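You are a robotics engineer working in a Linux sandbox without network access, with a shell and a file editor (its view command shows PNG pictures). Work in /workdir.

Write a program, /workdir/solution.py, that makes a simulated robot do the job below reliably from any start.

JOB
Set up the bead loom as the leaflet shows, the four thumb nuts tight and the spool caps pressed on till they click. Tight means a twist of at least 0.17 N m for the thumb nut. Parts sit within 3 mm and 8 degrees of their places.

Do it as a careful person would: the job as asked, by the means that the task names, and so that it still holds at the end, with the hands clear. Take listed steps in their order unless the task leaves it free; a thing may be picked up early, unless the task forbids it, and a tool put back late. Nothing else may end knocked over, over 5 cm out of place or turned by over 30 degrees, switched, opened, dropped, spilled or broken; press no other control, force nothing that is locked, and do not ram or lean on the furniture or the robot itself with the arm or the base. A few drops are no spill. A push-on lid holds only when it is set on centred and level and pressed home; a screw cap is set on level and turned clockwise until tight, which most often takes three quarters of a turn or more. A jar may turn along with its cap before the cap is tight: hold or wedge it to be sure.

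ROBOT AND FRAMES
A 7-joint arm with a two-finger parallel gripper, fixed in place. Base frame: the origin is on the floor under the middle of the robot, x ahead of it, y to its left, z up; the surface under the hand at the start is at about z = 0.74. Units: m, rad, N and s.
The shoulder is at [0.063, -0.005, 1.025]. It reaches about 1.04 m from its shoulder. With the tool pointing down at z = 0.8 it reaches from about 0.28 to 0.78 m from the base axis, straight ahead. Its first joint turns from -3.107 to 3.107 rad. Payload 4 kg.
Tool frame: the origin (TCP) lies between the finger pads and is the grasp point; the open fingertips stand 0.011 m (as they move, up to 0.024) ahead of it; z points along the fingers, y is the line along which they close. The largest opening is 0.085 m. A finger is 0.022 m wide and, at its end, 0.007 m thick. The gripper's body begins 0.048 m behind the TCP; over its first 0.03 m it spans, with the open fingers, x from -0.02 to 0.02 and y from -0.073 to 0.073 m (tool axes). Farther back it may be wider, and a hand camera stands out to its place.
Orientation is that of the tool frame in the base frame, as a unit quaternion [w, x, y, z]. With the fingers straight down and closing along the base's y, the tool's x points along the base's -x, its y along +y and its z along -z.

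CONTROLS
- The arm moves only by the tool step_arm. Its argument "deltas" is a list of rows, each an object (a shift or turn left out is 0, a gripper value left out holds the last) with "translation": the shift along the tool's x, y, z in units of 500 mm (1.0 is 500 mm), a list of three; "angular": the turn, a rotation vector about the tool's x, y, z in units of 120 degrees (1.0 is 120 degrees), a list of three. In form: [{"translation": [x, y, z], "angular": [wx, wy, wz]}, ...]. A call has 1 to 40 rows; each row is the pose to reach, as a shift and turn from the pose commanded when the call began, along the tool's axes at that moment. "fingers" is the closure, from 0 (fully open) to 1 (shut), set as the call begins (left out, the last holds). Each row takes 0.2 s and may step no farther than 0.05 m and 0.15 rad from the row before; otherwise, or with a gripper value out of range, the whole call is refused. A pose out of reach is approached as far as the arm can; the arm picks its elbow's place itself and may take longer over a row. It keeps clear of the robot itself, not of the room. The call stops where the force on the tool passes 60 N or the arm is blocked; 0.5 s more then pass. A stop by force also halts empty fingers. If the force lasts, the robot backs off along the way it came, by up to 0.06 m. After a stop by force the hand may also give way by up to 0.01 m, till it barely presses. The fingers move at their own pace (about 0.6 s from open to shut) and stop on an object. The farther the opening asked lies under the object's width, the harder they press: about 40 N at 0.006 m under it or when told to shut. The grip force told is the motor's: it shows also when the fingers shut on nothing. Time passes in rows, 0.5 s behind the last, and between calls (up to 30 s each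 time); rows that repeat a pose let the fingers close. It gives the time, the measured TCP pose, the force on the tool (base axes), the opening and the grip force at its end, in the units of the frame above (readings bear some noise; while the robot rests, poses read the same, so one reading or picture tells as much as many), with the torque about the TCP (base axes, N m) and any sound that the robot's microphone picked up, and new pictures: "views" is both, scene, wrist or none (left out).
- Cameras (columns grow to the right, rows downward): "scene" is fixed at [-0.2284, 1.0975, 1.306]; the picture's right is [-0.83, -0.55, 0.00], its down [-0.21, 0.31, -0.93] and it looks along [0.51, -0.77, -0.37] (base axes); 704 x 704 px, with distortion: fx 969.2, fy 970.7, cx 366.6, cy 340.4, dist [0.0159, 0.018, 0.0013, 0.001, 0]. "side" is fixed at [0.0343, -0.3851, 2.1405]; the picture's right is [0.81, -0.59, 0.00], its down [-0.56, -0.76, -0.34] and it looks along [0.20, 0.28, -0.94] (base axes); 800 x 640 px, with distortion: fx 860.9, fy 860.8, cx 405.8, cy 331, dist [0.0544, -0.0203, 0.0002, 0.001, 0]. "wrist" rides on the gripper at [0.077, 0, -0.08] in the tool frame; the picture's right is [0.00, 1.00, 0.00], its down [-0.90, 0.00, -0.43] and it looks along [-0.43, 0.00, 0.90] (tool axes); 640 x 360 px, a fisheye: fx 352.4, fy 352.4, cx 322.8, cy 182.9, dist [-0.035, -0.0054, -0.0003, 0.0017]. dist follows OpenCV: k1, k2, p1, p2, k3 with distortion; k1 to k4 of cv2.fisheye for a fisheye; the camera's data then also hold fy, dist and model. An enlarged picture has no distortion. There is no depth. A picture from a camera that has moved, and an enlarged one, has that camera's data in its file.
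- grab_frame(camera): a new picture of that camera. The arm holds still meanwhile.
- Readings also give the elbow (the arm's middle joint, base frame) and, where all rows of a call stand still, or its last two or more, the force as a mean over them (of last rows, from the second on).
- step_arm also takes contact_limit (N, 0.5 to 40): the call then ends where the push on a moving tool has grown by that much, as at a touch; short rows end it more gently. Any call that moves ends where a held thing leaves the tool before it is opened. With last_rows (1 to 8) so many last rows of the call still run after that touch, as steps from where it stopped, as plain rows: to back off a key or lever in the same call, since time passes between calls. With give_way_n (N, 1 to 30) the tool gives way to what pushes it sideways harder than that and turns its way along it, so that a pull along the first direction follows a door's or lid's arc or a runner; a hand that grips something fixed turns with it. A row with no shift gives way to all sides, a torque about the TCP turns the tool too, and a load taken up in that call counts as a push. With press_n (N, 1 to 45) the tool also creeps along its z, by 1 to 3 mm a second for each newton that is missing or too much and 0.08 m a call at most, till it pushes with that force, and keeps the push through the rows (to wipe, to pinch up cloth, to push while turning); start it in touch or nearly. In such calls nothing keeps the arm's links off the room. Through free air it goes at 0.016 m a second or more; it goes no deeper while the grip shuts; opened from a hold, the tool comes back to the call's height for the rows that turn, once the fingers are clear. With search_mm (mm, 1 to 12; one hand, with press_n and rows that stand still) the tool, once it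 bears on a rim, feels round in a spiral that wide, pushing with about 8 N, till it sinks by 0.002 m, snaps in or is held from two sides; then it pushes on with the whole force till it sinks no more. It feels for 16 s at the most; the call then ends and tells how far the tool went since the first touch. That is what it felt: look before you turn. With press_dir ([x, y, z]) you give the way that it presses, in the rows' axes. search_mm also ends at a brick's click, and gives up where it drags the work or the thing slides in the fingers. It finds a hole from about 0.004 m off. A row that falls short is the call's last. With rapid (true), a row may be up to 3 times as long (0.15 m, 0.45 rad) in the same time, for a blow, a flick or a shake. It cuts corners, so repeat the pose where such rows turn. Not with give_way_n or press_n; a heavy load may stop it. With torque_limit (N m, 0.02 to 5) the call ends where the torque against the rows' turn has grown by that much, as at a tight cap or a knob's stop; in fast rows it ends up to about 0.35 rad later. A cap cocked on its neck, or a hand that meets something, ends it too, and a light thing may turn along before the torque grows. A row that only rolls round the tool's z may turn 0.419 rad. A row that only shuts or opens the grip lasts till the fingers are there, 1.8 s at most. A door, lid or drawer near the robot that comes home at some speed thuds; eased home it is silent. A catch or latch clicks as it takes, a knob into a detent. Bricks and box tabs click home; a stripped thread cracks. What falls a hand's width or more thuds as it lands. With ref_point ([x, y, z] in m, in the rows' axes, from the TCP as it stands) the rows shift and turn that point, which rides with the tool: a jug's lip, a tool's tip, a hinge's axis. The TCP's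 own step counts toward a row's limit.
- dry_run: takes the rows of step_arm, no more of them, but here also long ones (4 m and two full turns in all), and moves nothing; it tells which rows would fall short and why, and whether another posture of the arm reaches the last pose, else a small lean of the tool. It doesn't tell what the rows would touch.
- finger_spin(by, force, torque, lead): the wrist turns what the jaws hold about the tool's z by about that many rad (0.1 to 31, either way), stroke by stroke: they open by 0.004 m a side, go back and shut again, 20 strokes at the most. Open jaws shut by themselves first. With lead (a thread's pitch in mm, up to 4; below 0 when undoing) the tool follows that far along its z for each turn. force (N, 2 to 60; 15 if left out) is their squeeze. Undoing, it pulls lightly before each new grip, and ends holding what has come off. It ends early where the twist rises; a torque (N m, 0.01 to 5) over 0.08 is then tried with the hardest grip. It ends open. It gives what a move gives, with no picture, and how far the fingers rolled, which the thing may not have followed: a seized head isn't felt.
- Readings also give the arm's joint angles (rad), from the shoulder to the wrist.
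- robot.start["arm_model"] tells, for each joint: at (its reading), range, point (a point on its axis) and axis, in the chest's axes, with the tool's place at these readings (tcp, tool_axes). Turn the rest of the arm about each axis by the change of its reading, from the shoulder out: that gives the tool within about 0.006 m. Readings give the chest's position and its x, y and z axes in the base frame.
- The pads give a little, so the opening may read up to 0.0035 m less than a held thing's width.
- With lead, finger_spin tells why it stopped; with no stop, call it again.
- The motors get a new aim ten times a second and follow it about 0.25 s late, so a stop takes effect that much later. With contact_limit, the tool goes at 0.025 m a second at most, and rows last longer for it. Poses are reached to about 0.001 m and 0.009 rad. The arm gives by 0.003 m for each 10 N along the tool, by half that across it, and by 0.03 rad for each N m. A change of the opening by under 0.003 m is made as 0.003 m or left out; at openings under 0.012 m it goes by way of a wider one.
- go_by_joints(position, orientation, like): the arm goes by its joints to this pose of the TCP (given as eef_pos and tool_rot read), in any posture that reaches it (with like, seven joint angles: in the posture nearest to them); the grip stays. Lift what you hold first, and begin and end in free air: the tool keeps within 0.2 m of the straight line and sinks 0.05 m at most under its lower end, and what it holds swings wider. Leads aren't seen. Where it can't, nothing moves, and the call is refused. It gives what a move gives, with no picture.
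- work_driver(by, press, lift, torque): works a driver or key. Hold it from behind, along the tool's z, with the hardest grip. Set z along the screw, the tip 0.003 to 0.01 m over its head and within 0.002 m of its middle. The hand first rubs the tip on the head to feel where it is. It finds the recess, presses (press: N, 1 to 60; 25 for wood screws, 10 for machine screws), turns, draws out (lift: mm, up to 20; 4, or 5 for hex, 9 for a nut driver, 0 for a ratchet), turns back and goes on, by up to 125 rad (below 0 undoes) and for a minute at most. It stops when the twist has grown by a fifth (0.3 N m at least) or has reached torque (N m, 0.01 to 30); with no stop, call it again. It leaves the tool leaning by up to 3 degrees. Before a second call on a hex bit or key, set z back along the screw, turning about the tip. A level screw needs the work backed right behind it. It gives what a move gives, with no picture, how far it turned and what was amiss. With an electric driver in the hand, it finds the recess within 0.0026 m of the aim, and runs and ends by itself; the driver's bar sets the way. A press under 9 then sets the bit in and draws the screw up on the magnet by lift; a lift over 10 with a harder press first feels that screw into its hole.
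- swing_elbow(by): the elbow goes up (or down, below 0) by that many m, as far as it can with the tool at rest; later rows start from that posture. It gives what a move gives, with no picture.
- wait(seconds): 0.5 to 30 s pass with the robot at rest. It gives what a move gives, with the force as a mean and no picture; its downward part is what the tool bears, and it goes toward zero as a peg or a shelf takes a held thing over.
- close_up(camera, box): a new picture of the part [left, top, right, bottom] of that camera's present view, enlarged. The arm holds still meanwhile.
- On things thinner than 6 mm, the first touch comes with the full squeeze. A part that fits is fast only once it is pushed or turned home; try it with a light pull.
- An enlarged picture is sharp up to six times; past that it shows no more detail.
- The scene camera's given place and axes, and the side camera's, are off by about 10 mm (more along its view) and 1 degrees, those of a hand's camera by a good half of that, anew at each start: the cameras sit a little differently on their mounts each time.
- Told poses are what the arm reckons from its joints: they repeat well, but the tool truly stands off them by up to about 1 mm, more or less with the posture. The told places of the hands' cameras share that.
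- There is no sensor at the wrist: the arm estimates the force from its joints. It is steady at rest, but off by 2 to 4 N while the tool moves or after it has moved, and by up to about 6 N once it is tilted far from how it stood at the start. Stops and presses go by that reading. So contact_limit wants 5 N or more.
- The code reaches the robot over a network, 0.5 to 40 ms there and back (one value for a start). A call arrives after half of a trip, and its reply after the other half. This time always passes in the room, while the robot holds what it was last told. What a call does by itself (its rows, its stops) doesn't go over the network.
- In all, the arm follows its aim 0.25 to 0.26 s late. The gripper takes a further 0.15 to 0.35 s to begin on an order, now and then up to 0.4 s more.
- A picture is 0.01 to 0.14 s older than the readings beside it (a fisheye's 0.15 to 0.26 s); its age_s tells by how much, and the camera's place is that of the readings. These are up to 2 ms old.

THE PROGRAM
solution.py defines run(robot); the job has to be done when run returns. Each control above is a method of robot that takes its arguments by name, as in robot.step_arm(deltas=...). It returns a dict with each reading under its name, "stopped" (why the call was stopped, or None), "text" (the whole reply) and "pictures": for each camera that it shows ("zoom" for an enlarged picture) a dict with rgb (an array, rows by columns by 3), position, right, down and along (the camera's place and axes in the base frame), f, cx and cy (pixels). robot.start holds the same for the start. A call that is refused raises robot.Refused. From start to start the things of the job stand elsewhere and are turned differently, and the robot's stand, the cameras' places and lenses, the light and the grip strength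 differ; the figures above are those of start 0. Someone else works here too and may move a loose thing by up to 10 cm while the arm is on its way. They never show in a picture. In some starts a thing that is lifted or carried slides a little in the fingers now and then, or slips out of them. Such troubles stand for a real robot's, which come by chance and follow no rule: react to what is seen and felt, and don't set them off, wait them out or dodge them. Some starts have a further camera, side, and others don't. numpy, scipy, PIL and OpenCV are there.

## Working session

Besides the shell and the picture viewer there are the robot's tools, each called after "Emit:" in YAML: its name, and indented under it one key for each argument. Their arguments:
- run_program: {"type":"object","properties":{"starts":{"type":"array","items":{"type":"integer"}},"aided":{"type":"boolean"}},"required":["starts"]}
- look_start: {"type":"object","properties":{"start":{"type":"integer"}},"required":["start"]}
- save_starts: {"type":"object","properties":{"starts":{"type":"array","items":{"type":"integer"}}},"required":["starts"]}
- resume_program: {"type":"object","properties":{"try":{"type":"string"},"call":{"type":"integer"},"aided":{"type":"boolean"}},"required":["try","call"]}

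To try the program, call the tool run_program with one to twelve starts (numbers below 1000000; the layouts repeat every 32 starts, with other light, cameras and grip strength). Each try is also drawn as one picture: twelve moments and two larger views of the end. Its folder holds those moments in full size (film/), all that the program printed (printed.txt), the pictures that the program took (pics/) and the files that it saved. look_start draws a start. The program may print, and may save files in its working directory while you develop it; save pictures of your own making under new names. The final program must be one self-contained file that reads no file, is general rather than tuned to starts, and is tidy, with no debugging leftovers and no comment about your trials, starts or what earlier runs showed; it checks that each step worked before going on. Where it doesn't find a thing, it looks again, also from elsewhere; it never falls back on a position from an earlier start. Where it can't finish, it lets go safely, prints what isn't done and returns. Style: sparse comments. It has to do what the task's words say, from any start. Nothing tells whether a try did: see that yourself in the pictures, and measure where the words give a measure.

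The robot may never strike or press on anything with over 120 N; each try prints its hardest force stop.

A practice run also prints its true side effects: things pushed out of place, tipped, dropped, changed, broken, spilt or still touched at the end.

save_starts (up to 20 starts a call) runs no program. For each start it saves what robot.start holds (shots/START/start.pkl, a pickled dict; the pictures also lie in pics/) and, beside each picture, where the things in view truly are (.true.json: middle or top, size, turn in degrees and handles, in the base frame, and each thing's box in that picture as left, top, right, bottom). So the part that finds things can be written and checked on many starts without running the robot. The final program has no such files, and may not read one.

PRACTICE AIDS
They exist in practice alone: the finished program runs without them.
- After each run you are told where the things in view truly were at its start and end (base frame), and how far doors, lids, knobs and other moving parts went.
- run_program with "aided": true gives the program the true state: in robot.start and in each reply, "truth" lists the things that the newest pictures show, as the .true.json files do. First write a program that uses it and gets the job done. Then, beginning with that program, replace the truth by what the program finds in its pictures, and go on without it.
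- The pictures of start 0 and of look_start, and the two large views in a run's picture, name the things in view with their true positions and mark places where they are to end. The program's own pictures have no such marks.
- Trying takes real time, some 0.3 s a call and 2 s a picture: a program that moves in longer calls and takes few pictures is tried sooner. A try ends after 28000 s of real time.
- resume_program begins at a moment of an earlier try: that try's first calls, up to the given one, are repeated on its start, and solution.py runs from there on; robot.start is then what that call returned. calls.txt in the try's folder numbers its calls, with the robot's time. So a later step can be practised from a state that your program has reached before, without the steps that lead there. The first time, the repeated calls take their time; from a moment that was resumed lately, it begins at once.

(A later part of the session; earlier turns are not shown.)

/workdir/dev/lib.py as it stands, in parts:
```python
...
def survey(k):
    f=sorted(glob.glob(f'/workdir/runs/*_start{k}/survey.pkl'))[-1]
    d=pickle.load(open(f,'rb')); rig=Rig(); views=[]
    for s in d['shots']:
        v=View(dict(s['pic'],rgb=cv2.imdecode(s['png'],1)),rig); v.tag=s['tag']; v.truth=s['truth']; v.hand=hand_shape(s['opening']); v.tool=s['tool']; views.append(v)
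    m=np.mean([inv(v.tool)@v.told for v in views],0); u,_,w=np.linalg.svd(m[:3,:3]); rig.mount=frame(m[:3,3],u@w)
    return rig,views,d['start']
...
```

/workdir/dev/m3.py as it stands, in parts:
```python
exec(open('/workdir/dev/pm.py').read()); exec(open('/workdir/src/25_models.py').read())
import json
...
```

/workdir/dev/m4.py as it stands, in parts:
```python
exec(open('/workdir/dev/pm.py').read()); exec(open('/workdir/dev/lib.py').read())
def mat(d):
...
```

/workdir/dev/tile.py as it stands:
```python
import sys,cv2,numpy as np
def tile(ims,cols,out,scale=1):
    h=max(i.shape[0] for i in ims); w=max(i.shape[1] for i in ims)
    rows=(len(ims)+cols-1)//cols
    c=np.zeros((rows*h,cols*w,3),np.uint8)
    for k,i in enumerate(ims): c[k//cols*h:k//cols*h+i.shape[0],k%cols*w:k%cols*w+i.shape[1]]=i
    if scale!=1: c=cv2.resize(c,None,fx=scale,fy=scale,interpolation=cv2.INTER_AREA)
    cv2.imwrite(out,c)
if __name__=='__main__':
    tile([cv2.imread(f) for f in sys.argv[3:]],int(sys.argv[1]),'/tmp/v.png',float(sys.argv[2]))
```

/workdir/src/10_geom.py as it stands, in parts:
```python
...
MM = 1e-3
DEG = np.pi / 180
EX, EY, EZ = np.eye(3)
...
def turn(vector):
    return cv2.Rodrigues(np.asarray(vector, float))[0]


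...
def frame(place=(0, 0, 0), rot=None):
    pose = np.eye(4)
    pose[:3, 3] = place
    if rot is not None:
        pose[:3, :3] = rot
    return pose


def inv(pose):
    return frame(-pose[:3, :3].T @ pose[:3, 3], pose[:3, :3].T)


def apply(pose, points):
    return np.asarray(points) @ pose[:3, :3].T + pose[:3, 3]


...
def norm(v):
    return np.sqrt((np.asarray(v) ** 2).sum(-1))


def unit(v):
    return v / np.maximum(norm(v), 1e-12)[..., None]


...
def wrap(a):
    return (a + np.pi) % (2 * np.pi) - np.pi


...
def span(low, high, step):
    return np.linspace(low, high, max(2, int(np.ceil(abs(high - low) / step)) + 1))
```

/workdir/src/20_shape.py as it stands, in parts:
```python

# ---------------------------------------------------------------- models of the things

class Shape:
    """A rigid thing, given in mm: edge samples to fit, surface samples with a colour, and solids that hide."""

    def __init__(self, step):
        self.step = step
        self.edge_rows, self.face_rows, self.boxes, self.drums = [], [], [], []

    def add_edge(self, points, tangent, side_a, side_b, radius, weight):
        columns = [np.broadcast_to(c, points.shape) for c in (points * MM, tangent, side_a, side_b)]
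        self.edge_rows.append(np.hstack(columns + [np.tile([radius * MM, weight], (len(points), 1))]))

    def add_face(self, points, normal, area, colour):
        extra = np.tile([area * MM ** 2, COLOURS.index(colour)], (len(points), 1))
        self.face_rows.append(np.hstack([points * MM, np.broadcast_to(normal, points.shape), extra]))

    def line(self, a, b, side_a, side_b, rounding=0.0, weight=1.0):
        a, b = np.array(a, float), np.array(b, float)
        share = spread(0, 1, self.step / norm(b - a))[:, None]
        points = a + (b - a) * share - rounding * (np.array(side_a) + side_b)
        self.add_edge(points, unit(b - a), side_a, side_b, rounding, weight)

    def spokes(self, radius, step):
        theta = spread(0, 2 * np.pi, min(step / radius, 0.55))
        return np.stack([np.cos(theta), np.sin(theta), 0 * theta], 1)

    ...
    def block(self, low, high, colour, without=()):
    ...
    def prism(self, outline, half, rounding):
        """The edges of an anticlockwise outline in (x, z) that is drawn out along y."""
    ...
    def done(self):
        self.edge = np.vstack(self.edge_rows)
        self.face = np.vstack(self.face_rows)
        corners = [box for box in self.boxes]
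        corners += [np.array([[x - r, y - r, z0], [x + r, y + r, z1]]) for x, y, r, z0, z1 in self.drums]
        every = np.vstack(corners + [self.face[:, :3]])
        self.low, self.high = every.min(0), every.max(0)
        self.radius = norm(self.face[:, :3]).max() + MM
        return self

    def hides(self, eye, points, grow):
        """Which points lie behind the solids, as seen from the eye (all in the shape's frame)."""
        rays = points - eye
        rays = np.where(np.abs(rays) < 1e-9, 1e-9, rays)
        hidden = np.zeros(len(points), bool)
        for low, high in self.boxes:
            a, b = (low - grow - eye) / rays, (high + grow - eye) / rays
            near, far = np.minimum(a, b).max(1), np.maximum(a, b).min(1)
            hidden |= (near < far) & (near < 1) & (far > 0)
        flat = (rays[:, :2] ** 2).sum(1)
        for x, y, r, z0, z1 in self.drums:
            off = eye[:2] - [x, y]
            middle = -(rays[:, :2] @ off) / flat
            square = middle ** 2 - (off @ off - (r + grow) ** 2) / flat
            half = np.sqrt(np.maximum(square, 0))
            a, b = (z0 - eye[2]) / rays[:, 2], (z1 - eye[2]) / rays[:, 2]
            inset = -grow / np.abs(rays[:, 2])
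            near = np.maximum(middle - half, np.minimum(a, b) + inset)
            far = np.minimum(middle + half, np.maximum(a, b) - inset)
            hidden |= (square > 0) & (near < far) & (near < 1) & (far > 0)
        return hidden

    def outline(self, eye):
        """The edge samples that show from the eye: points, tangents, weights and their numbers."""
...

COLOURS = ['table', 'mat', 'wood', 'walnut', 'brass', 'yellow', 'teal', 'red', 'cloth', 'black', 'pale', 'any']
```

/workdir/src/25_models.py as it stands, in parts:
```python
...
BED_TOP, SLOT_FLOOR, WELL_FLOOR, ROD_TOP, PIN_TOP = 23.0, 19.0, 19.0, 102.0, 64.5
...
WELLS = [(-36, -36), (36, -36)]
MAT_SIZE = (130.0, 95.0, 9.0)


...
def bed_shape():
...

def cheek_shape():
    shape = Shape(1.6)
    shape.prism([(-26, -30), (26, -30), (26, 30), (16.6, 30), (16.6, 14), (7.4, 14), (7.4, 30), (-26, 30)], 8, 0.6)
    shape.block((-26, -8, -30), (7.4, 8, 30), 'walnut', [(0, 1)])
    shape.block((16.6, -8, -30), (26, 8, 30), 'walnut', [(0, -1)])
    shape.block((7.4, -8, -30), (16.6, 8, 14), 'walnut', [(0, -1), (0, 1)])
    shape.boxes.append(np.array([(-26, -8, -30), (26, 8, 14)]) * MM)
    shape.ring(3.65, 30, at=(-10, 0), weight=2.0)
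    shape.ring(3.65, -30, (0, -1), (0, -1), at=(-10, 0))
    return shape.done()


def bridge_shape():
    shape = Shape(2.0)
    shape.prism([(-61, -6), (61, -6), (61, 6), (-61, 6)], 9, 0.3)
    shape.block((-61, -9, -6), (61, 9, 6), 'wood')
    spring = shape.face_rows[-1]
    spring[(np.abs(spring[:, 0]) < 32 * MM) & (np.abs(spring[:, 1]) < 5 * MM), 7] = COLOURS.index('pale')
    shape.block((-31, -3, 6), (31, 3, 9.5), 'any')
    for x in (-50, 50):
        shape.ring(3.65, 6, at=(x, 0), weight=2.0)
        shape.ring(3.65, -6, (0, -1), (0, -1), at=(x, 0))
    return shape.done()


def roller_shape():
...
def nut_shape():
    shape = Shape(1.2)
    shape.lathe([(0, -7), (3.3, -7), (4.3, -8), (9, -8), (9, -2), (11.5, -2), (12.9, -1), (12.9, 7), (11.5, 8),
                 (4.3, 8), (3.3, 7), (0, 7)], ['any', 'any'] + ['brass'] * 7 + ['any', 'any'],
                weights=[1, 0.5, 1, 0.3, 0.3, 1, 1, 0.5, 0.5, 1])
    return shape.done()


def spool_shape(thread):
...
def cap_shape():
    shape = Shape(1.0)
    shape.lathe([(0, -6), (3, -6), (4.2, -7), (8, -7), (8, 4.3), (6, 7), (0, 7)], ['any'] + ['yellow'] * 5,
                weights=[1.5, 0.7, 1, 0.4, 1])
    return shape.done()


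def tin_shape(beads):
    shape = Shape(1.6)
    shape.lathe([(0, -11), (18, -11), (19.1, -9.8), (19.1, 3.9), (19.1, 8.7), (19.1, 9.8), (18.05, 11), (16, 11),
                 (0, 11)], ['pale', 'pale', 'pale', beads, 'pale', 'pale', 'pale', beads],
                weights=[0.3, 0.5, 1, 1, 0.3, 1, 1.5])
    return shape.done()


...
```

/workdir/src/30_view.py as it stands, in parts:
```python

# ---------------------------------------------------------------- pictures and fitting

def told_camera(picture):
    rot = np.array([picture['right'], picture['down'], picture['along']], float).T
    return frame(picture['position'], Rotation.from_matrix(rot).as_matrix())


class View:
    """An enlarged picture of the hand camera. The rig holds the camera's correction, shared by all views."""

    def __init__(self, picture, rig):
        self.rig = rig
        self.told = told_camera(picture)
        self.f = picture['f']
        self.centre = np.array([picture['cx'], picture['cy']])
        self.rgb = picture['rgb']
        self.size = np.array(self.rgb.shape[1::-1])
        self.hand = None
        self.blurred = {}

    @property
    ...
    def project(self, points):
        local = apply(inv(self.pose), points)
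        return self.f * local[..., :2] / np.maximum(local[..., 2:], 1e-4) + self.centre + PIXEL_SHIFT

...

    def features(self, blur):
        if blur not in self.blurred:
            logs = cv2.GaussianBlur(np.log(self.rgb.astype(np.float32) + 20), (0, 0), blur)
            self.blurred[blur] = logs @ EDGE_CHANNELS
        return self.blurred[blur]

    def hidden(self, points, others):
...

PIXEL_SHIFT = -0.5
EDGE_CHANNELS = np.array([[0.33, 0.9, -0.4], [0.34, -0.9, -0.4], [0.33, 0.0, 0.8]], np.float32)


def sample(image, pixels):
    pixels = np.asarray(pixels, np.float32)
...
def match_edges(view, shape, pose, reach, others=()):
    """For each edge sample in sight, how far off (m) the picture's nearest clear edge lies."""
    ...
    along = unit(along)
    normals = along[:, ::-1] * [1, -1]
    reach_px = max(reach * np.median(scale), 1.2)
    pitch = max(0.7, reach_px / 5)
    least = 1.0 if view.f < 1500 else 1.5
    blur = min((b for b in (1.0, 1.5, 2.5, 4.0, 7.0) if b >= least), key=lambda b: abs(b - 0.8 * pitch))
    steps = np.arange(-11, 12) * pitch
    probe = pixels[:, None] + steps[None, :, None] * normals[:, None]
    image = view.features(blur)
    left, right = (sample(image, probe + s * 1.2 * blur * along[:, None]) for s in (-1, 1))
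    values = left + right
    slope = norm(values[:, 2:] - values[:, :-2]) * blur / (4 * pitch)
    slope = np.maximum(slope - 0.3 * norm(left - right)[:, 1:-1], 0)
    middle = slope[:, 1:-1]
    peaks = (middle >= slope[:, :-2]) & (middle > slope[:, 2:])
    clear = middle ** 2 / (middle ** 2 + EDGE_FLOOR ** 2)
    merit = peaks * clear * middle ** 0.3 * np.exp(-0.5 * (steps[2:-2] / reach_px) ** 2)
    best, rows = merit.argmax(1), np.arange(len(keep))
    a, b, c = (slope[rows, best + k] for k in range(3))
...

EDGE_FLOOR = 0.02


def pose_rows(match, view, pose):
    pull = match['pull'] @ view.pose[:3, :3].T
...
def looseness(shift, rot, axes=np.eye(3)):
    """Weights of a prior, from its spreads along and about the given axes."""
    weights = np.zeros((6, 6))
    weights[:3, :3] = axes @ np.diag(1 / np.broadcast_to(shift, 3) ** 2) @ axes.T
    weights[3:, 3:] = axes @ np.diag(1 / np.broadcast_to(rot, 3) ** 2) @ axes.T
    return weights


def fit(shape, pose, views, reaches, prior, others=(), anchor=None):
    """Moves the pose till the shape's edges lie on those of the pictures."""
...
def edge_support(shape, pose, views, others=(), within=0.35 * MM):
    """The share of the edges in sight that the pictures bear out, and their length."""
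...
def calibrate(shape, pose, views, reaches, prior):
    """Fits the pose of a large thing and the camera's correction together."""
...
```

```bash
cd /workdir && python3 - <<'EOF'
s=open('src/20_shape.py').read()
s=s.replace('''        corners = [box for box in self.boxes]
        corners += [np.array([[x - r, y - r, z0], [x + r, y + r, z1]]) for x, y, r, z0, z1 in self.drums]
        every = np.vstack(corners + [self.face[:, :3]])
        self.low, self.high = every.min(0), every.max(0)
        self.radius = norm(self.face[:, :3]).max() + MM
        return self
''','''        self.hulls = [np.array(list(itertools.product(*box.T))) for box in self.boxes]
        self.hulls += [np.vstack([self.spokes(1, 0.4) * r + [x, y, z] for z in heights]) for x, y, r, *heights in self.drums]
        every = np.vstack(self.hulls + [self.face[:, :3]])
        self.low, self.high, self.radius = every.min(0), every.max(0), norm(every).max()
        rims = self.edge[self.edge[:, 6:9].any(1)]
        self.rims = thinned(rims[:, :3] + rims[:, 12:13] * (rims[:, 6:9] + rims[:, 9:12]), 160)
        self.patches = thinned(self.face, 320).copy()
        self.patches[:, 6] *= len(self.face) / len(self.patches)
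        return self
''')
s=s[:s.index("\n\nCOLOURS = ")]+"\n"
s=s.replace('''# ---------------------------------------------------------------- models of the things
''','''# ---------------------------------------------------------------- models of the things

# Modes of each colour: lightness, red over green and green over blue (logs, against the table), then their spreads.
TINTS = {
    'plain': [(-0.1, 0.0, 0.0, 0.36, 0.03, 0.035), (0.2, 0.02, 0.03, 0.2, 0.03, 0.04), (-0.4, 0.04, 0.05, 0.25, 0.035, 0.04)],
    'wood': [(0.05, 0.185, 0.26, 0.2, 0.04, 0.06), (-0.5, 0.21, 0.28, 0.28, 0.05, 0.07)],
    'walnut': [(-0.4, 0.22, 0.11, 0.22, 0.07, 0.06), (-0.9, 0.2, 0.12, 0.24, 0.07, 0.07)],
    'brass': [(-0.38, 0.19, 0.57, 0.28, 0.05, 0.14), (0.3, 0.08, 0.45, 0.22, 0.09, 0.2), (0.9, 0.0, 0.0, 0.1, 0.1, 0.1)],
    'yellow': [(-0.2, 0.23, 0.92, 0.32, 0.06, 0.26)],
    'teal': [(-0.15, -0.6, -0.06, 0.35, 0.3, 0.06), (0.9, 0.0, 0.0, 0.1, 0.1, 0.1)],
    'red': [(-0.2, 0.52, -0.06, 0.35, 0.25, 0.06), (0.9, 0.0, 0.0, 0.1, 0.1, 0.1)],
    'cloth': [(-0.3, -0.48, -0.42, 0.4, 0.14, 0.12)],
    'black': [(-1.55, 0.03, -0.04, 0.28, 0.07, 0.11)],
    'pale': [(0.05, -0.02, -0.03, 0.42, 0.06, 0.07), (0.9, 0.0, 0.0, 0.1, 0.1, 0.1)],
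    'any': []}
COLOURS = list(TINTS)

''')
open('src/20_shape.py','w').write(s)
s=open('src/10_geom.py').read()
s+='''

def thinned(rows, count):
    return rows[np.random.default_rng(0).permutation(len(rows))[:count]]
'''
open('src/10_geom.py','w').write(s)
s=open('src/25_models.py').read()
s=s.replace('''    spring = shape.face_rows[-1]
    spring[(np.abs(spring[:, 0]) < 32 * MM) & (np.abs(spring[:, 1]) < 5 * MM), 7] = COLOURS.index('pale')
''','''    top = shape.face_rows[-1]
    top[(np.abs(top[:, 0]) < 32 * MM) & (np.abs(top[:, 1]) < 4 * MM), 7] = COLOURS.index('any')
''')
s=s.replace('''MAT_SIZE = (130.0, 95.0, 9.0)
''','''MAT_LENGTH, MAT_WIDTHS, MAT_TOP = 300.0, (200.0, 210.0), 9.0
LEAFLET_WIDTH, LEAFLET_LENGTH, LEAFLET_LEAN = 422.0, 320.0, 35 * DEG
''')
s=s.replace('''def cheek_shape():''','''def mat_shape(width):
    shape = Shape(5.0)
    x, y = MAT_LENGTH / 2, width / 2
    shape.prism([(-x, 0), (x, 0), (x, MAT_TOP - 1), (-x, MAT_TOP - 1)], y, 1.0)
    felt = [(u * (x - 4.8), v * (y - 4.8), MAT_TOP - 0.5) for u, v in ((-1, -1), (1, -1), (1, 1), (-1, 1))]
    for k in range(4):
        shape.line(felt[k], felt[(k + 1) % 4], EZ, EZ)
    shape.block((-x, -y, 0), (x, y, MAT_TOP - 1), 'any')
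    return shape.done()


def leaflet_shape():
    """The front board, standing on the y axis, before it is leant back."""
    shape = Shape(8.0)
    y = LEAFLET_WIDTH / 2
    shape.line((0, -y, 0), (0, y, 0), -EX, -EX)
    for side in (-y, y):
        shape.line((0, side, 0), (0, side, 0.7 * LEAFLET_LENGTH), -EX, -EX)
    shape.block((0, -y, 0), (3, y, LEAFLET_LENGTH), 'any')
    shape.done().hulls = [np.array(list(itertools.product([0], span(-y - 4, y + 4, 30), span(-4, LEAFLET_LENGTH, 30)))) * MM]
    return shape


def cheek_shape():''')
open('src/25_models.py','w').write(s)

s=open('src/30_view.py').read()
s=s.replace('''        self.hand = None
        self.blurred = {}
''','''        self.hand = None
        self.bins = self.ground = None
''')
s=s.replace('''    def features(self, blur):
        if blur not in self.blurred:
            logs = cv2.GaussianBlur(np.log(self.rgb.astype(np.float32) + 20), (0, 0), blur)
            self.blurred[blur] = logs @ EDGE_CHANNELS
        return self.blurred[blur]
''','''    def plane(self, grid, z):
        """The homography from a grid's (column, row) at that height to pixels."""
        lens = np.array([[self.f, 0, self.centre[0] + PIXEL_SHIFT], [0, self.f, self.centre[1] + PIXEL_SHIFT], [0, 0, 1]])
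        return lens @ inv(self.pose)[:3] @ np.array([[0, CELL, grid[0]], [CELL, 0, grid[1]], [0, 0, z], [0, 0, 1]])

    def features(self, pixels, blur):
        """Blurred lightness and hue at the pixels."""
        low = np.clip(pixels.reshape(-1, 2).min(0) - 3 * blur, 0, self.size - 2).astype(int)
        high = np.clip(pixels.reshape(-1, 2).max(0) + 3 * blur + 2, low + 2, self.size).astype(int)
        logs = cv2.LUT(self.rgb[low[1]:high[1], low[0]:high[0]], EDGE_LOGS)
        return sample(cv2.GaussianBlur(logs, (0, 0), blur), pixels - low) @ EDGE_CHANNELS

    def cover(self, shape, pose, ground, grow=0.0):
        for hull in shape.hulls:
            points = apply(pose, hull + grow * np.sign(hull - hull.mean(0)))
            points = points[apply(inv(self.pose), points)[:, 2] > 4 * MM]
            if len(points) > 2:
                cv2.fillConvexPoly(self.ground, cv2.convexHull(self.project(points).round().astype(np.int32)), ground)
''')
s=s.replace('''    image = view.features(blur)
    left, right = (sample(image, probe + s * 1.2 * blur * along[:, None]) for s in (-1, 1))
''','''    left, right = view.features(np.array([probe + s * 1.2 * blur * along[:, None] for s in (-1, 1)]), blur)
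''')
s=s.replace('''PIXEL_SHIFT = -0.5
EDGE_CHANNELS = np.array([[0.33, 0.9, -0.4], [0.34, -0.9, -0.4], [0.33, 0.0, 0.8]], np.float32)


''','').replace('''EDGE_FLOOR = 0.02


''','')
s=s.replace('''pictures and fitting

''','''pictures and fitting

PIXEL_SHIFT = -0.5
EDGE_LOGS = np.log(np.arange(256, dtype=np.float32) + 20)
EDGE_CHANNELS = np.array([[0.33, 0.9, -0.4], [0.34, -0.9, -0.4], [0.33, 0.0, 0.8]], np.float32)
EDGE_FLOOR = 0.02


''')
open('src/30_view.py','w').write(s)
EOF
cat > src/35_scene.py <<'EOF'


# ---------------------------------------------------------------- finding the things

TABLE = 0.74
CELL, CORNER, CELLS = 2 * MM, np.array([0.1, -0.8]), (500, 800)
BIN_LOW, BIN_STEP, BIN_COUNT = np.array([-2.3, -1.2, -0.8]), np.array([0.1, 0.02, 0.03]), (33, 115, 76)
UNSEEN, PLAIN, RIM, BED = range(4)


def evidence_table():
    """For each ground and colour bin: how much the bin speaks for each colour against that ground (-1 to 1)."""
    bins = np.indices(BIN_COUNT).reshape(3, -1).T * BIN_STEP + BIN_LOW
    fits = np.zeros((len(bins), len(COLOURS)), np.float32)
    for k, modes in enumerate(TINTS.values()):
        for mode in modes:
            fits[:, k] = np.maximum(fits[:, k], np.exp(-0.5 * norm((bins - mode[:3]) / mode[3:]) ** 2))
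    table = np.zeros((4, *fits.shape), np.float32)
    for ground, colour in ((PLAIN, 'plain'), (RIM, 'walnut'), (BED, 'wood')):
        behind = np.maximum(fits[:, 0], fits[:, COLOURS.index(colour)])
        table[ground, :, :-1] = np.log((fits[:, :-1] + 0.03) / (behind[:, None] + 0.05)) / 3
        table[ground, :, 0] = 2 * behind ** 0.25 - 1
    return table


def tones(rgb):
    logs = np.log(rgb.astype(np.float32) + 12)
    return logs @ np.array([[1 / 3, 1, 0], [1 / 3, -1, 1], [1 / 3, 0, -1]], np.float32)


def commonest_tone(views):
    pixels = np.vstack([tones(cv2.resize(view.rgb, (64, 64), interpolation=cv2.INTER_AREA)).reshape(-1, 3) for view in views])
    pixels = pixels[pixels[:, 0] > np.median(pixels[:, 0]) - 0.5]
    counts, *ticks = np.histogram2d(pixels[:, 1], pixels[:, 2], 160, [[-0.4, 0.4]] * 2)
    peak = np.unravel_index(ndimage.gaussian_filter(counts, 2).argmax(), counts.shape)
    hue = np.array([ticks[0][peak[0]], ticks[1][peak[1]]])
    return np.median(pixels[norm(pixels[:, 1:] - hue) < 0.02], 0)


def cells_of(points):
    cells = np.rint((points[..., :2] - CORNER) / CELL).astype(np.intp)
    return np.clip(cells[..., 0], 0, CELLS[0] - 1), np.clip(cells[..., 1], 0, CELLS[1] - 1)


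def stamp(image, points, value):
    """Raises the map to the value within the points' outline."""
    corners = cv2.convexHull(np.rint((points[:, 1::-1] - CORNER[::-1]) / CELL * 16).astype(np.int32))
    mask = cv2.fillConvexPoly(np.zeros(CELLS, np.uint8), corners, 1, cv2.LINE_8, 4) > 0
    image[mask] = np.maximum(image[mask], value[mask] if np.ndim(value) else value)


def overhead(views, z, image_of):
    """The mean over the views of something in their pixels, as a map at that height."""
    total, count = np.zeros(CELLS, np.float32), np.zeros(CELLS, np.float32)
    for view in views:
        plane = view.plane(CORNER, TABLE + z * MM)
        for sums, image in ((total, image_of(view) * (view.ground > 0)), (count, view.ground > 0)):
            sums += cv2.warpPerspective(image.astype(np.float32), plane, CELLS[::-1], flags=cv2.INTER_LINEAR | cv2.WARP_INVERSE_MAP)
    return total / np.maximum(count, 1)


def search_map(image, boxes, yaws):
    """For each cell, the best match of a pattern of weighted boxes (mm) over the yaws, and that yaw."""
    half = int(np.hypot(np.abs(boxes)[:, :2].max(), np.abs(boxes)[:, 2:4].max()) * MM / CELL) + 1
    offsets = (np.indices((2 * half + 1,) * 2).T.swapaxes(0, 1) - half) * CELL / MM
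    best, best_yaw = np.full(CELLS, -np.inf, np.float32), np.zeros(CELLS)
    for yaw in yaws:
        x, y = np.moveaxis(offsets @ turn(EZ * yaw)[:2, :2], -1, 0)
        pattern = np.zeros(x.shape, np.float32)
        for x0, x1, y0, y1, weight in boxes:
            pattern[(x >= x0) & (x <= x1) & (y >= y0) & (y <= y1)] = weight
        match = cv2.filter2D(image, -1, pattern / pattern.clip(0).sum(), borderType=cv2.BORDER_CONSTANT)
        best_yaw[match > best] = yaw
        best = np.maximum(best, match)
    return best, best_yaw


def peaks(match, yaws, count, apart, least):
    found, match = [], match.copy()
    while len(found) < count and match.max() > least:
        row, column = np.unravel_index(match.argmax(), CELLS)
        found.append((frame([*(CORNER + CELL * np.array([row, column])), TABLE], turn(EZ * yaws[row, column])), match.max()))
        cv2.circle(match, (int(column), int(row)), int(apart / CELL), -9.0, -1)
    return found


def about(x, y):
    return -x / 2, x / 2, -y / 2, y / 2


class Kind:
    """A sort of part. Its attitudes are the ways it can rest, the one that it is fitted in first."""

    def __init__(self, name, shape, count, colours, footprint, attitudes, turned=True):
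        self.name, self.shape, self.count, self.footprint, self.turned = name, shape, count, footprint, turned
        self.colours = [COLOURS.index(colour) for colour in colours]
        self.attitudes = [turn(np.array([x, y, 0]) * DEG) for x, y in attitudes]


UP, OVER, ASIDE = (0, 0), (180, 0), (0, 90)
CHEEK = Kind('cheek', cheek_shape(), 4, ['walnut'], (50, 22), [UP, (90, 0), (-90, 0), ASIDE, (0, -90), OVER], False)
ROLLER = Kind('roller', roller_shape(), 2, ['wood'], (80, 20), [ASIDE])
BRIDGE = Kind('bridge', bridge_shape(), 2, ['wood'], (120, 18), [UP, (90, 0), OVER], False)
NUT = Kind('thumb nut', nut_shape(), 4, ['brass'], (20, 20), [UP, OVER, (0, 64), ASIDE])
BLACK_SPOOL = Kind('black spool', spool_shape('black'), 1, ['black'], (22, 22), [UP, ASIDE])
WHITE_SPOOL = Kind('white spool', spool_shape('pale'), 1, ['wood'], (26, 26), [UP, ASIDE])
CAP = Kind('spool cap', cap_shape(), 2, ['yellow'], (12, 12), [UP, OVER, ASIDE])
TEAL_TIN = Kind('teal tin', tin_shape('teal'), 1, ['teal'], (28, 28), [UP, ASIDE, OVER])
RED_TIN = Kind('red tin', tin_shape('red'), 1, ['red'], (28, 28), [UP, ASIDE, OVER])
KINDS = [CHEEK, ROLLER, BRIDGE, NUT, BLACK_SPOOL, WHITE_SPOOL, CAP, TEAL_TIN, RED_TIN]
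BED_SHAPE, LEAFLET_SHAPE = bed_shape(), leaflet_shape()
ON_TABLE = looseness([0.03, 0.03, 1.5 * MM], [0.003, 0.003, 0.2])


class Thing:
    def __init__(self, kind, pose, merit=0.0, support=1.0):
        self.kind, self.shape, self.pose = kind, kind.shape, pose
        self.merit, self.support = merit, support

    @property
    def place(self):
        return self.pose[:3, 3]


class Scene:
    """Where everything is: the table's front edge, the bed, the mats, the leaflet, the loose and the fitted parts."""

    def __init__(self, views):
        self.evidence = evidence_table()
        self.tone = commonest_tone(views)
        self.grounds = np.full(CELLS, PLAIN, np.uint8)
        self.floor, self.clutter = np.zeros(CELLS, np.float32), np.zeros(CELLS, np.float32)
        self.bed = self.leaflet = None
        self.front, self.mats, self.loose, self.fitted = 0.0, [], [], []

    @property
    def things(self):
        return self.loose + [Thing(kind, self.bed @ pose) for kind, pose in self.fitted]

    def solids(self, near, without=None):
        solids = [(thing.shape, thing.pose) for thing in self.things if thing is not without and norm(thing.place - near) < 0.2]
        return solids + [(BED_SHAPE, self.bed)]

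    def read(self, views, explained=()):
        """Sorts each view's pixels into colour bins and marks the ground that lies behind them."""
        for view in views:
            if view.bins is None:
                rgb = cv2.GaussianBlur(view.rgb, (0, 0), 0.8)
                tone = tones(rgb) - self.tone
                tone[rgb.min(-1) > 243] = (0.9, 0, 0)
                bins = np.rint((tone - BIN_LOW) / BIN_STEP).astype(np.int32)
                view.bins = np.ravel_multi_index(np.moveaxis(bins, -1, 0), BIN_COUNT, mode='clip').astype(np.int32)
            view.ground = cv2.warpPerspective(self.grounds, view.plane(CORNER, TABLE + 4 * MM), tuple(view.size), flags=cv2.INTER_NEAREST)
            if self.bed is not None:
                view.cover(BED_SHAPE, self.bed, BED, 2 * MM)
            if self.leaflet is not None:
                view.cover(LEAFLET_SHAPE, self.leaflet, UNSEEN)
            view.cover(view.hand, view.pose @ inv(view.rig.eye), UNSEEN, 2.5 * MM)
            for thing in explained:
                view.cover(thing.shape, thing.pose, UNSEEN, 1.0 * MM)

    def colour_map(self, views, z, colour):
        return overhead(views, z, lambda view: self.evidence[view.ground, view.bins, colour])

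    def find_front(self, views):
        self.read(views)
        rows = (self.colour_map(views, 0, 0) > 0.3)[:, 150:-150].mean(1)
        row = int(np.argmax(np.convolve(rows, np.repeat([1, -1], 10), 'same')[20:200])) + 20
        self.front = CORNER[0] + row * CELL
        self.grounds[:row + 1] = UNSEEN

    def find_bed(self, views):
        """The bed's rough pose, perhaps half a turn off."""
        self.bed = None
        self.read(views)
        wood = self.colour_map(views, BED_TOP, COLOURS.index('wood'))
        pattern = [(*about(370, 180), -1), (*about(340, 150), 1)]
        found = peaks(*search_map(wood, pattern, np.arange(0, np.pi, 3 * DEG)), 1, 0.1, 0.15)
        return found[0][0] if found else None

    def settle_bed(self, pose, views):
        """Calibrates the camera on the bed and tells its two long sides apart."""
        marks = apply(pose, BED_SHAPE.patches[:, :3])
        views = [view for view in views if view.inside(view.project(marks)).mean() > 0.15]
        pose = calibrate(BED_SHAPE, pose, views, [14, 14, 10, 10, 7, 7, 5, 5, 3, 3, 2, 1.5], ON_TABLE)
        pose = max((pose, pose @ frame(rot=turn(EZ * np.pi))), key=lambda p: edge_support(BED_SHAPE, p, views)[0])
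        self.bed = calibrate(BED_SHAPE, frame([*pose[:2, 3], TABLE], pose[:3, :3]), views, [1.5, 1, 1, 0.6, 0.6, 0.4, 0.4], ON_TABLE)
        return edge_support(BED_SHAPE, self.bed, views)[0]

    def find_leaflet(self, views):
        self.leaflet = None
        self.read(views)
        light = overhead(views, 2, lambda view: np.clip(tones(view.rgb)[..., 0] - self.tone[0], -0.2, 0.4))
        light[:int((self.front + 0.15 - CORNER[0]) / CELL)] = 0
        y = LEAFLET_WIDTH / 2
        pattern = [(-10, 10, -y - 14, y + 14, -0.85), (1, 10, -y, y, 1)]
        for pose, _ in peaks(*search_map(light, pattern, np.arange(-30, 31) * DEG), 1, 0.1, 0.1):
            pose = pose @ frame(2 * MM * EZ, turn(EY * LEAFLET_LEAN))
            prior = looseness([0.02, 0.03, MM], [0.002, 0.05, 0.05], turn(EZ * np.arctan2(pose[1, 0], pose[0, 0])))
            self.leaflet = fit(LEAFLET_SHAPE, pose, views, [20, 20, 14, 10, 7, 4, 2, 1], prior)

    def find_mats(self, views):
        self.mats = []
        self.floor[:] = 0
        self.grounds[self.grounds == RIM] = PLAIN
        self.read(views)
        rims = np.maximum(self.colour_map(views, 7, COLOURS.index('walnut')), -0.5) + 0.5
        for width in MAT_WIDTHS:
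            pattern = [(*about(MAT_LENGTH + 1, width + 1), 1), (*about(MAT_LENGTH - 10, width - 10), 0)]
            shape = mat_shape(width)
            for pose, _ in peaks(*search_map(rims, pattern, np.arange(0, np.pi, 1.5 * DEG)), 2, 0.2, 0.3):
                pose = fit(shape, pose, views, [4, 3, 2, 1], ON_TABLE, [(BED_SHAPE, self.bed)])
                self.mats.append((edge_support(shape, pose, views)[0], shape, pose))
        self.mats.sort(key=lambda mat: -mat[0])
        self.mats = [(shape, pose) for k, (support, shape, pose) in enumerate(self.mats)
                     if support > 0.3 and all(norm(pose[:3, 3] - better[2][:3, 3]) > 0.15 for better in self.mats[:k])]
        for shape, pose in self.mats:
            stamp(self.floor, apply(pose, shape.hulls[0]), MAT_TOP * MM)
        inside = self.floor > 0
        rim = ndimage.binary_dilation(inside, iterations=2) & ~ndimage.binary_erosion(inside, iterations=5)
        self.grounds[rim & (self.grounds == PLAIN)] = RIM

    def find_clutter(self, views):
        """Heights for the cloth and for whatever else the models don't explain."""
        self.read(views, self.things)
        cloth = ndimage.binary_opening(self.colour_map(views, 6, COLOURS.index('cloth')) > 0.1, iterations=2)
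        self.cloth = np.minimum(0.5 * CELL * ndimage.distance_transform_edt(ndimage.binary_closing(cloth, iterations=3)), 35 * MM)
        odd = ndimage.binary_opening(self.colour_map(views, 10, 0) < -0.3, np.ones((2, 2))) & (self.cloth == 0)
        self.clutter = np.maximum(self.cloth, odd * (self.floor + 6 * MM))

    def bearing(self):
        """The heights that parts rest on."""
        heights = self.floor.copy()
        stamp(heights, apply(self.bed, BED_SHAPE.hulls[0]), BED_TOP * MM)
        return heights

    def colour_merit(self, shape, rots, places, views):
        """For many poses, the area (m^2) whose colours in the pictures speak for the shape."""
        points = np.einsum('nij,sj->nsi', rots, shape.patches[:, :3]) + places[:, None]
        normals = np.einsum('nij,sj->nsi', rots, shape.patches[:, 3:6])
        colours, merit = shape.patches[:, 7].astype(int), 0.0
        for view in views:
            facing = np.einsum('nsi,ni->ns', normals, unit(view.pose[:3, 3] - places)).clip(0)
            pixels = view.project(points)
            u, v = np.moveaxis(np.clip(pixels + 0.5, 0, view.size - 1).astype(np.intp), -1, 0)
            merit += (self.evidence[view.ground[v, u], view.bins[v, u], colours] * facing * view.inside(pixels)) @ shape.patches[:, 6]
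        return merit / len(views)

    def rested(self, shape, rots, places, bearing):
        points = np.einsum('nij,sj->nsi', rots, shape.rims) + places[:, None] * [1, 1, 0]
        return np.c_[places[:, :2], TABLE + (bearing[cells_of(points)] - points[..., 2]).max(1)]

    def is_level(self, shape, pose, bearing):
        cells = cells_of(apply(pose, shape.rims * 1.1))
        return np.ptp(bearing[cells]) < MM and not self.clutter[cells].max() > 0

    def guesses(self, kind, near, views, bearing):
        """The best poses by colour for each attitude and, where that matters, each half of the yaws."""
        random = np.random.default_rng(1)
        shifts = np.array([(x, y, 0) for x in (-5, 0, 5) for y in (-5, 0, 5)]) * MM
        for attitude in kind.attitudes:
            upright = kind.turned and abs(attitude[2, 2]) > 0.99
            yaws = [0] if upright else np.arange(0, np.pi, 15 * DEG)
            for half in (0, np.pi)[:1 if upright else 2]:
                rots = np.repeat([turn(EZ * (half + yaw)) @ attitude for yaw in yaws], len(shifts), 0)
                places, level = near + np.tile(shifts, (len(yaws), 1)), None
                for spread_out in (1.0, 0.7, 0.4, None):
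                    places = self.rested(kind.shape, rots, places, bearing)
                    merits = self.colour_merit(kind.shape, rots, places, views)
                    pose = frame(places[merits.argmax()], rots[merits.argmax()])
                    if spread_out is None or merits.max() <= 0:
                        break
                    level = self.is_level(kind.shape, pose, bearing) if level is None else level
                    noise = random.normal(size=(40, 6)) * spread_out * (np.arange(40) > 0)[:, None]
                    lean = 0 if level else min(12 * DEG, 4 * MM / kind.shape.radius)
                    rots = Rotation.from_rotvec(noise[:, 3:] * [lean, lean, 6 * DEG]).as_matrix() @ pose[:3, :3]
                    places = pose[:3, 3] + noise[:, :3] * 2.5 * MM
                yield merits.max(), pose, level

    def weigh(self, thing, views, others):
        thing.support, length = edge_support(thing.shape, thing.pose, views, others)
        colours = self.colour_merit(thing.shape, thing.pose[None, :3, :3], thing.place[None], views)[0]
        thing.merit = colours + 4 * MM * (thing.support - 0.5) * length / len(views)
        return thing

    def recognise(self, kind, near, views, others):
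        """The thing of that kind that best explains the pictures near a place, or None."""
        views = views_of(near, views)
        guesses = sorted(self.guesses(kind, near, views, self.bearing()), key=lambda guess: -guess[0]) if views else []
        found = []
        for merit, pose, level in guesses[:6]:
            if merit > max(0.0, 0.6 * guesses[0][0]):
                prior = looseness([4 * MM, 4 * MM, 0.5 * MM], [0.005, 0.005, 0.2]) if level else looseness(3 * MM, 0.2)
                pose = fit(kind.shape, pose, views, [2.5, 2, 1.5, 1, 0.7, 0.5], prior, others)
                found.append(self.weigh(Thing(kind, pose), views, others))
        return max(found, key=lambda thing: thing.merit, default=None)

    def find_parts(self, views):
        """Takes the best explanations first, till each kind has its number."""
        self.loose = []
        for _ in range(3):
            known = self.things
            self.read(views, known)
            wanted = {kind: kind.count - sum(thing.kind is kind for thing in known) for kind in KINDS}
            candidates = []
            for kind in (kind for kind in KINDS if wanted[kind]):
                colours = self.colour_map(views, 12, kind.colours[0]).clip(0)
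                yaws = np.arange(0, np.pi, np.pi if kind.footprint[0] == kind.footprint[1] else 10 * DEG)
                seeds = peaks(*search_map(colours, [(*about(*kind.footprint), 1)], yaws), wanted[kind] + 2, 0.6 * kind.shape.radius + 8 * MM, 0.03)
                for seed, _ in seeds:
                    near = seed[:3, 3] + 12 * MM * EZ
                    candidates.append(self.recognise(kind, near, views, self.solids(near)))
            candidates = [thing for thing in candidates if thing]
            while candidates:
                best = max(candidates, key=lambda thing: thing.merit)
                candidates.remove(best)
                if wanted[best.kind] and plausible(best):
                    wanted[best.kind] -= 1
                    self.loose.append(best)
                    for view in views:
                        view.cover(best.shape, best.pose, UNSEEN, 1.0 * MM)
                    candidates = [thing for thing in candidates if not overlap(thing, best)]
            if len(self.things) == len(known) or not any(wanted.values()):
                break


def views_of(place, views, most=6):
    views = [view for view in views if view.inside(view.project(place), 8)]
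    views = [view for view in views if not view.hidden(place[None], []).any()]
    return sorted(views, key=lambda view: norm(view.pose[:3, 3] - place) / view.f)[:most]


def plausible(thing):
    return thing.support > 0.45 and thing.merit > 0.02 * thing.shape.radius ** 2


def overlap(a, b):
    if norm(a.place - b.place) > a.shape.radius + b.shape.radius:
        return False
    for one, other in ((a, b), (b, a)):
        inner = apply(inv(other.pose) @ one.pose, 0.8 * one.shape.patches[:, :3])
        if other.shape.holds(inner).mean() > 0.08:
            return True
    return False
EOF
python3 - <<'EOF'
s=open('/workdir/src/20_shape.py').read()
s=s.replace('''    def hides(self, eye, points, grow):''','''    def holds(self, points, grow=0.0):
        inside = np.zeros(points.shape[:-1], bool)
        for low, high in self.boxes:
            inside |= ((points > low - grow) & (points < high + grow)).all(-1)
        for x, y, r, z0, z1 in self.drums:
            inside |= (norm(points[..., :2] - [x, y]) < r + grow) & (points[..., 2] > z0 - grow) & (points[..., 2] < z1 + grow)
        return inside

    def hides(self, eye, points, grow):''')
open('/workdir/src/20_shape.py','w').write(s)
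EOF
cat > dev/t_scene.py <<'EOF'
exec(open('/workdir/dev/lib.py').read())
import time
def kind_of(n): return next(k for k in KINDS if all(w in n.split() for w in k.name.split()))
for k in map(int,sys.argv[1:]):
    rig,views,st=survey(k); sv=[v for v in views if v.tag=='survey']; T=[time.time()]
    S=Scene(sv); S.find_front(sv); P=S.find_bed(sv); T.append(time.time())
    sup=S.settle_bed(P,views); T.append(time.time())
    S.find_front(sv); S.find_leaflet(sv); S.find_mats(sv); T.append(time.time())
    S.find_clutter(sv); S.clutter=S.cloth; S.find_parts(views); S.find_clutter(sv); T.append(time.time())
    tb=[t for t in st['truth'] if 'bed' in t['name']][0]
    yaw=lambda P: np.arctan2(P[1,0],P[0,0])/DEG
    L=S.leaflet
    print(k,'front %.3f'%S.front,'bed err %.1f %.1f sup %.2f'%(norm(S.bed[:2,3]-tb['centre'][:2])*1e3,wrap((yaw(S.bed)-tb['yaw'])*DEG)/DEG,sup),'leaf',None if L is None else (L[:2,3].round(3),round(yaw(L),1),round(np.arccos(L[2,2])/DEG,1),round(edge_support(LEAFLET_SHAPE,L,sv,within=MM)[0],2)),'mats',[round(s.high[1],3) for s,p in S.mats],'n',len(S.loose),'t',np.diff(T).round(1))
    for t in st['truth']:
        if 'bed' in t['name']: continue
        kd=kind_of(t['name']); c=[x for x in S.loose if x.kind is kd]
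        if not c: print('   MISSING',t); continue
        x=min(c,key=lambda x:norm(x.place-t['centre'])); e=(x.place+(x.pose[:3,2]*.002 if kd is BRIDGE else 0)-t['centre'])*1e3
        tilt=np.arccos(np.clip(x.pose[2,2],-1,1))/DEG; tt=t['tilt']
        if 'spool' in kd.name: tilt,tt=min(tilt,180-tilt),min(tt,180-tt)
        if kd is ROLLER: tilt=tt
        ye=wrap((yaw(x.pose)-t['yaw'])*DEG)/DEG if kd is CHEEK else 0
        if norm(e)>2.5 or abs(tilt-tt)>5 or abs(ye)>4: print('   BAD',t['name'],t['centre'],t['tilt'],'e',e.round(1),'tilt',round(tilt),'yawerr',round(ye),'sup %.2f merit %.0f'%(x.support,x.merit*1e6))
    print('   min sup',{kd.name.split()[0]:(round(min(x.support for x in c),2),round(min(x.merit for x in c)*1e6)) for kd in KINDS for c in [[x for x in S.loose if x.kind is kd]] if c}) if os.environ.get('V') else 0
    pickle.dump(dict(fix=rig.fix,scene={**{a:b for a,b in S.__dict__.items() if a not in('evidence','loose','mats')}},mats=[(s.high[1]*2e3,p) for s,p in S.mats],loose=[(x.kind.name,x.pose) for x in S.loose]),open(f'/workdir/dev/scene{k}.pkl','wb'))
EOF
V=1 python3 dev/t_scene.py 0 2>&1 | sed 's/np.float64//g'
```

```text
0 front 0.244 bed err 1.3 0.0 sup 0.76 leaf (array([0.669, 0.004]), (-2.7), (32.9), (0.53)) mats [(0.105), (0.1)] n 15 t [ 2.9  4.1  7.8 31.7]
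   BAD loom cheek [0.565, 0.335, 0.779] 0 e [ 79.6  11.5 -31.5] tilt 90 yawerr 177 sup 0.80 merit 2912
   BAD loom cheek [0.57, 0.214, 0.779] 0 e [ 74.6 132.5 -31.5] tilt 90 yawerr -42 sup 0.80 merit 2912
   BAD teal seed bead tin [0.323, 0.194, 0.76] 0 e [0.6 1.9 0.5] tilt 5 yawerr 0 sup 0.58 merit 712
   MISSING {'name': 'white thread spool', 'centre': [0.314, -0.476, 0.753], 'size': [0.026, 0.026, 0.032], 'yaw': 178.0, 'tilt': 90, 'foot_top_z': [0.737, 0.768]}
   BAD red seed bead tin [0.321, 0.383, 0.76] 0 e [0.8 2.8 2.2] tilt 10 yawerr 0 sup 0.51 merit 552
   min sup {'cheek': ((0.64), 2074), 'roller': ((0.61), 1359), 'bridge': ((0.85), 1638), 'thumb': ((0.6), 309), 'black': ((0.71), 673), 'spool': ((0.67), 233), 'teal': ((0.58), 712), 'red': ((0.51), 552)}
```

```bash
cd /workdir && cat >> dev/lib.py <<'EOF'
def kind_of(n): return next(k for k in KINDS if all(w in n.split() for w in k.name.split()))
def load_scene(k):
    rig,views,st=survey(k); d=pickle.load(open(f'/workdir/dev/scene{k}.pkl','rb')); rig.fix=d['fix']
    S=Scene(views[:2]); S.__dict__.update(d['scene']); S.mats=[(mat_shape(w),p) for w,p in d['mats']]
    S.loose=[Thing(kind_of(n),p) for n,p in d['loose']]
    return rig,views,st,S
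def crops(views,place,things,r=.045,size=250,others=()):
    out=[]
    for v in views:
        c=v.project(place); h=r*v.f/apply(inv(v.pose),place)[2]; s=size/(2*h)
        im=cv2.warpAffine(v.rgb[...,::-1],np.array([[s,0,size/2-s*c[0]],[0,s,size/2-s*c[1]]]),(size,size),flags=cv2.INTER_CUBIC)
        for t in things:
            m=match_edges(v,t.shape,t.pose,.5*MM,others)
            if m is None: continue
            for p,cl,o in zip((m['pixels']-c)*s+size/2,m['clear'],m['offsets']):
                cv2.circle(im,tuple(p.round().astype(int).tolist()),0,(0,255,0) if cl>.5 and abs(o)<max(.35*MM,m['pixel']) else (0,0,255),-1)
        out.append(im)
    while len(out)<6: out.append(np.zeros((size,size,3),np.uint8))
    return np.hstack(out[:6])
EOF
cat > /tmp/d.py <<'EOF'
exec(open('/workdir/dev/lib.py').read())
rig,views,st,S=load_scene(0); S.read(views); S.clutter=S.cloth
rows=[]
for kd,p in ((CHEEK,(.565,.335,.752)),(CHEEK,(.57,.214,.752)),(WHITE_SPOOL,(.314,-.476,.752)),(RED_TIN,(.321,.383,.752)),(TEAL_TIN,(.323,.194,.752))):
    p=np.array(p); vs=views_of(p,views)
    print([(round(m*1e6),l) for m,_,l in S.guesses(kd,p,vs,S.bearing())])
    t=S.recognise(kd,p,views,[]); print(t and (t.place.round(4),t.support,t.merit*1e6))
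    rows.append(crops(vs,p+[0,0,.01],[t] if t else []))
cv2.imwrite('/tmp/s.png',np.vstack(rows))
EOF
python3 /tmp/d.py | sed 's/np.float64//g; s/np.//g'
```

```text
[(683, True), (837, True), (-574, None), (-516, None), (-552, None), (-572, None), (498, True), (611, True), (616, True), (715, True), (754, True), (693, True)]
(array([0.5662, 0.3364, 0.7786]), (0.6729594544018969), (911.4580117657516))
[(637, False_), (875, False_), (-288, None), (-293, None), (-353, None), (-346, None), (563, False_), (684, False_), (684, False_), (776, False_), (824, False_), (798, False_)]
(array([0.5717, 0.2153, 0.7786]), (0.7175902538804741), (1214.833126324445))
[(-410, None), (113, True), (114, True)]
(array([ 0.3164, -0.4767,  0.7528]), (0.671595372034891), (307.2076289724547))
[(543, False_), (424, False_), (417, False_), (258, False_)]
(array([0.3207, 0.3841, 0.7601]), (0.5647248616340969), (660.1874781805149))
[(464, False_), (391, False_), (371, False_), (-27, None)]
(array([0.324 , 0.195 , 0.7598]), (0.6366985047357787), (717.3902558494431))
```

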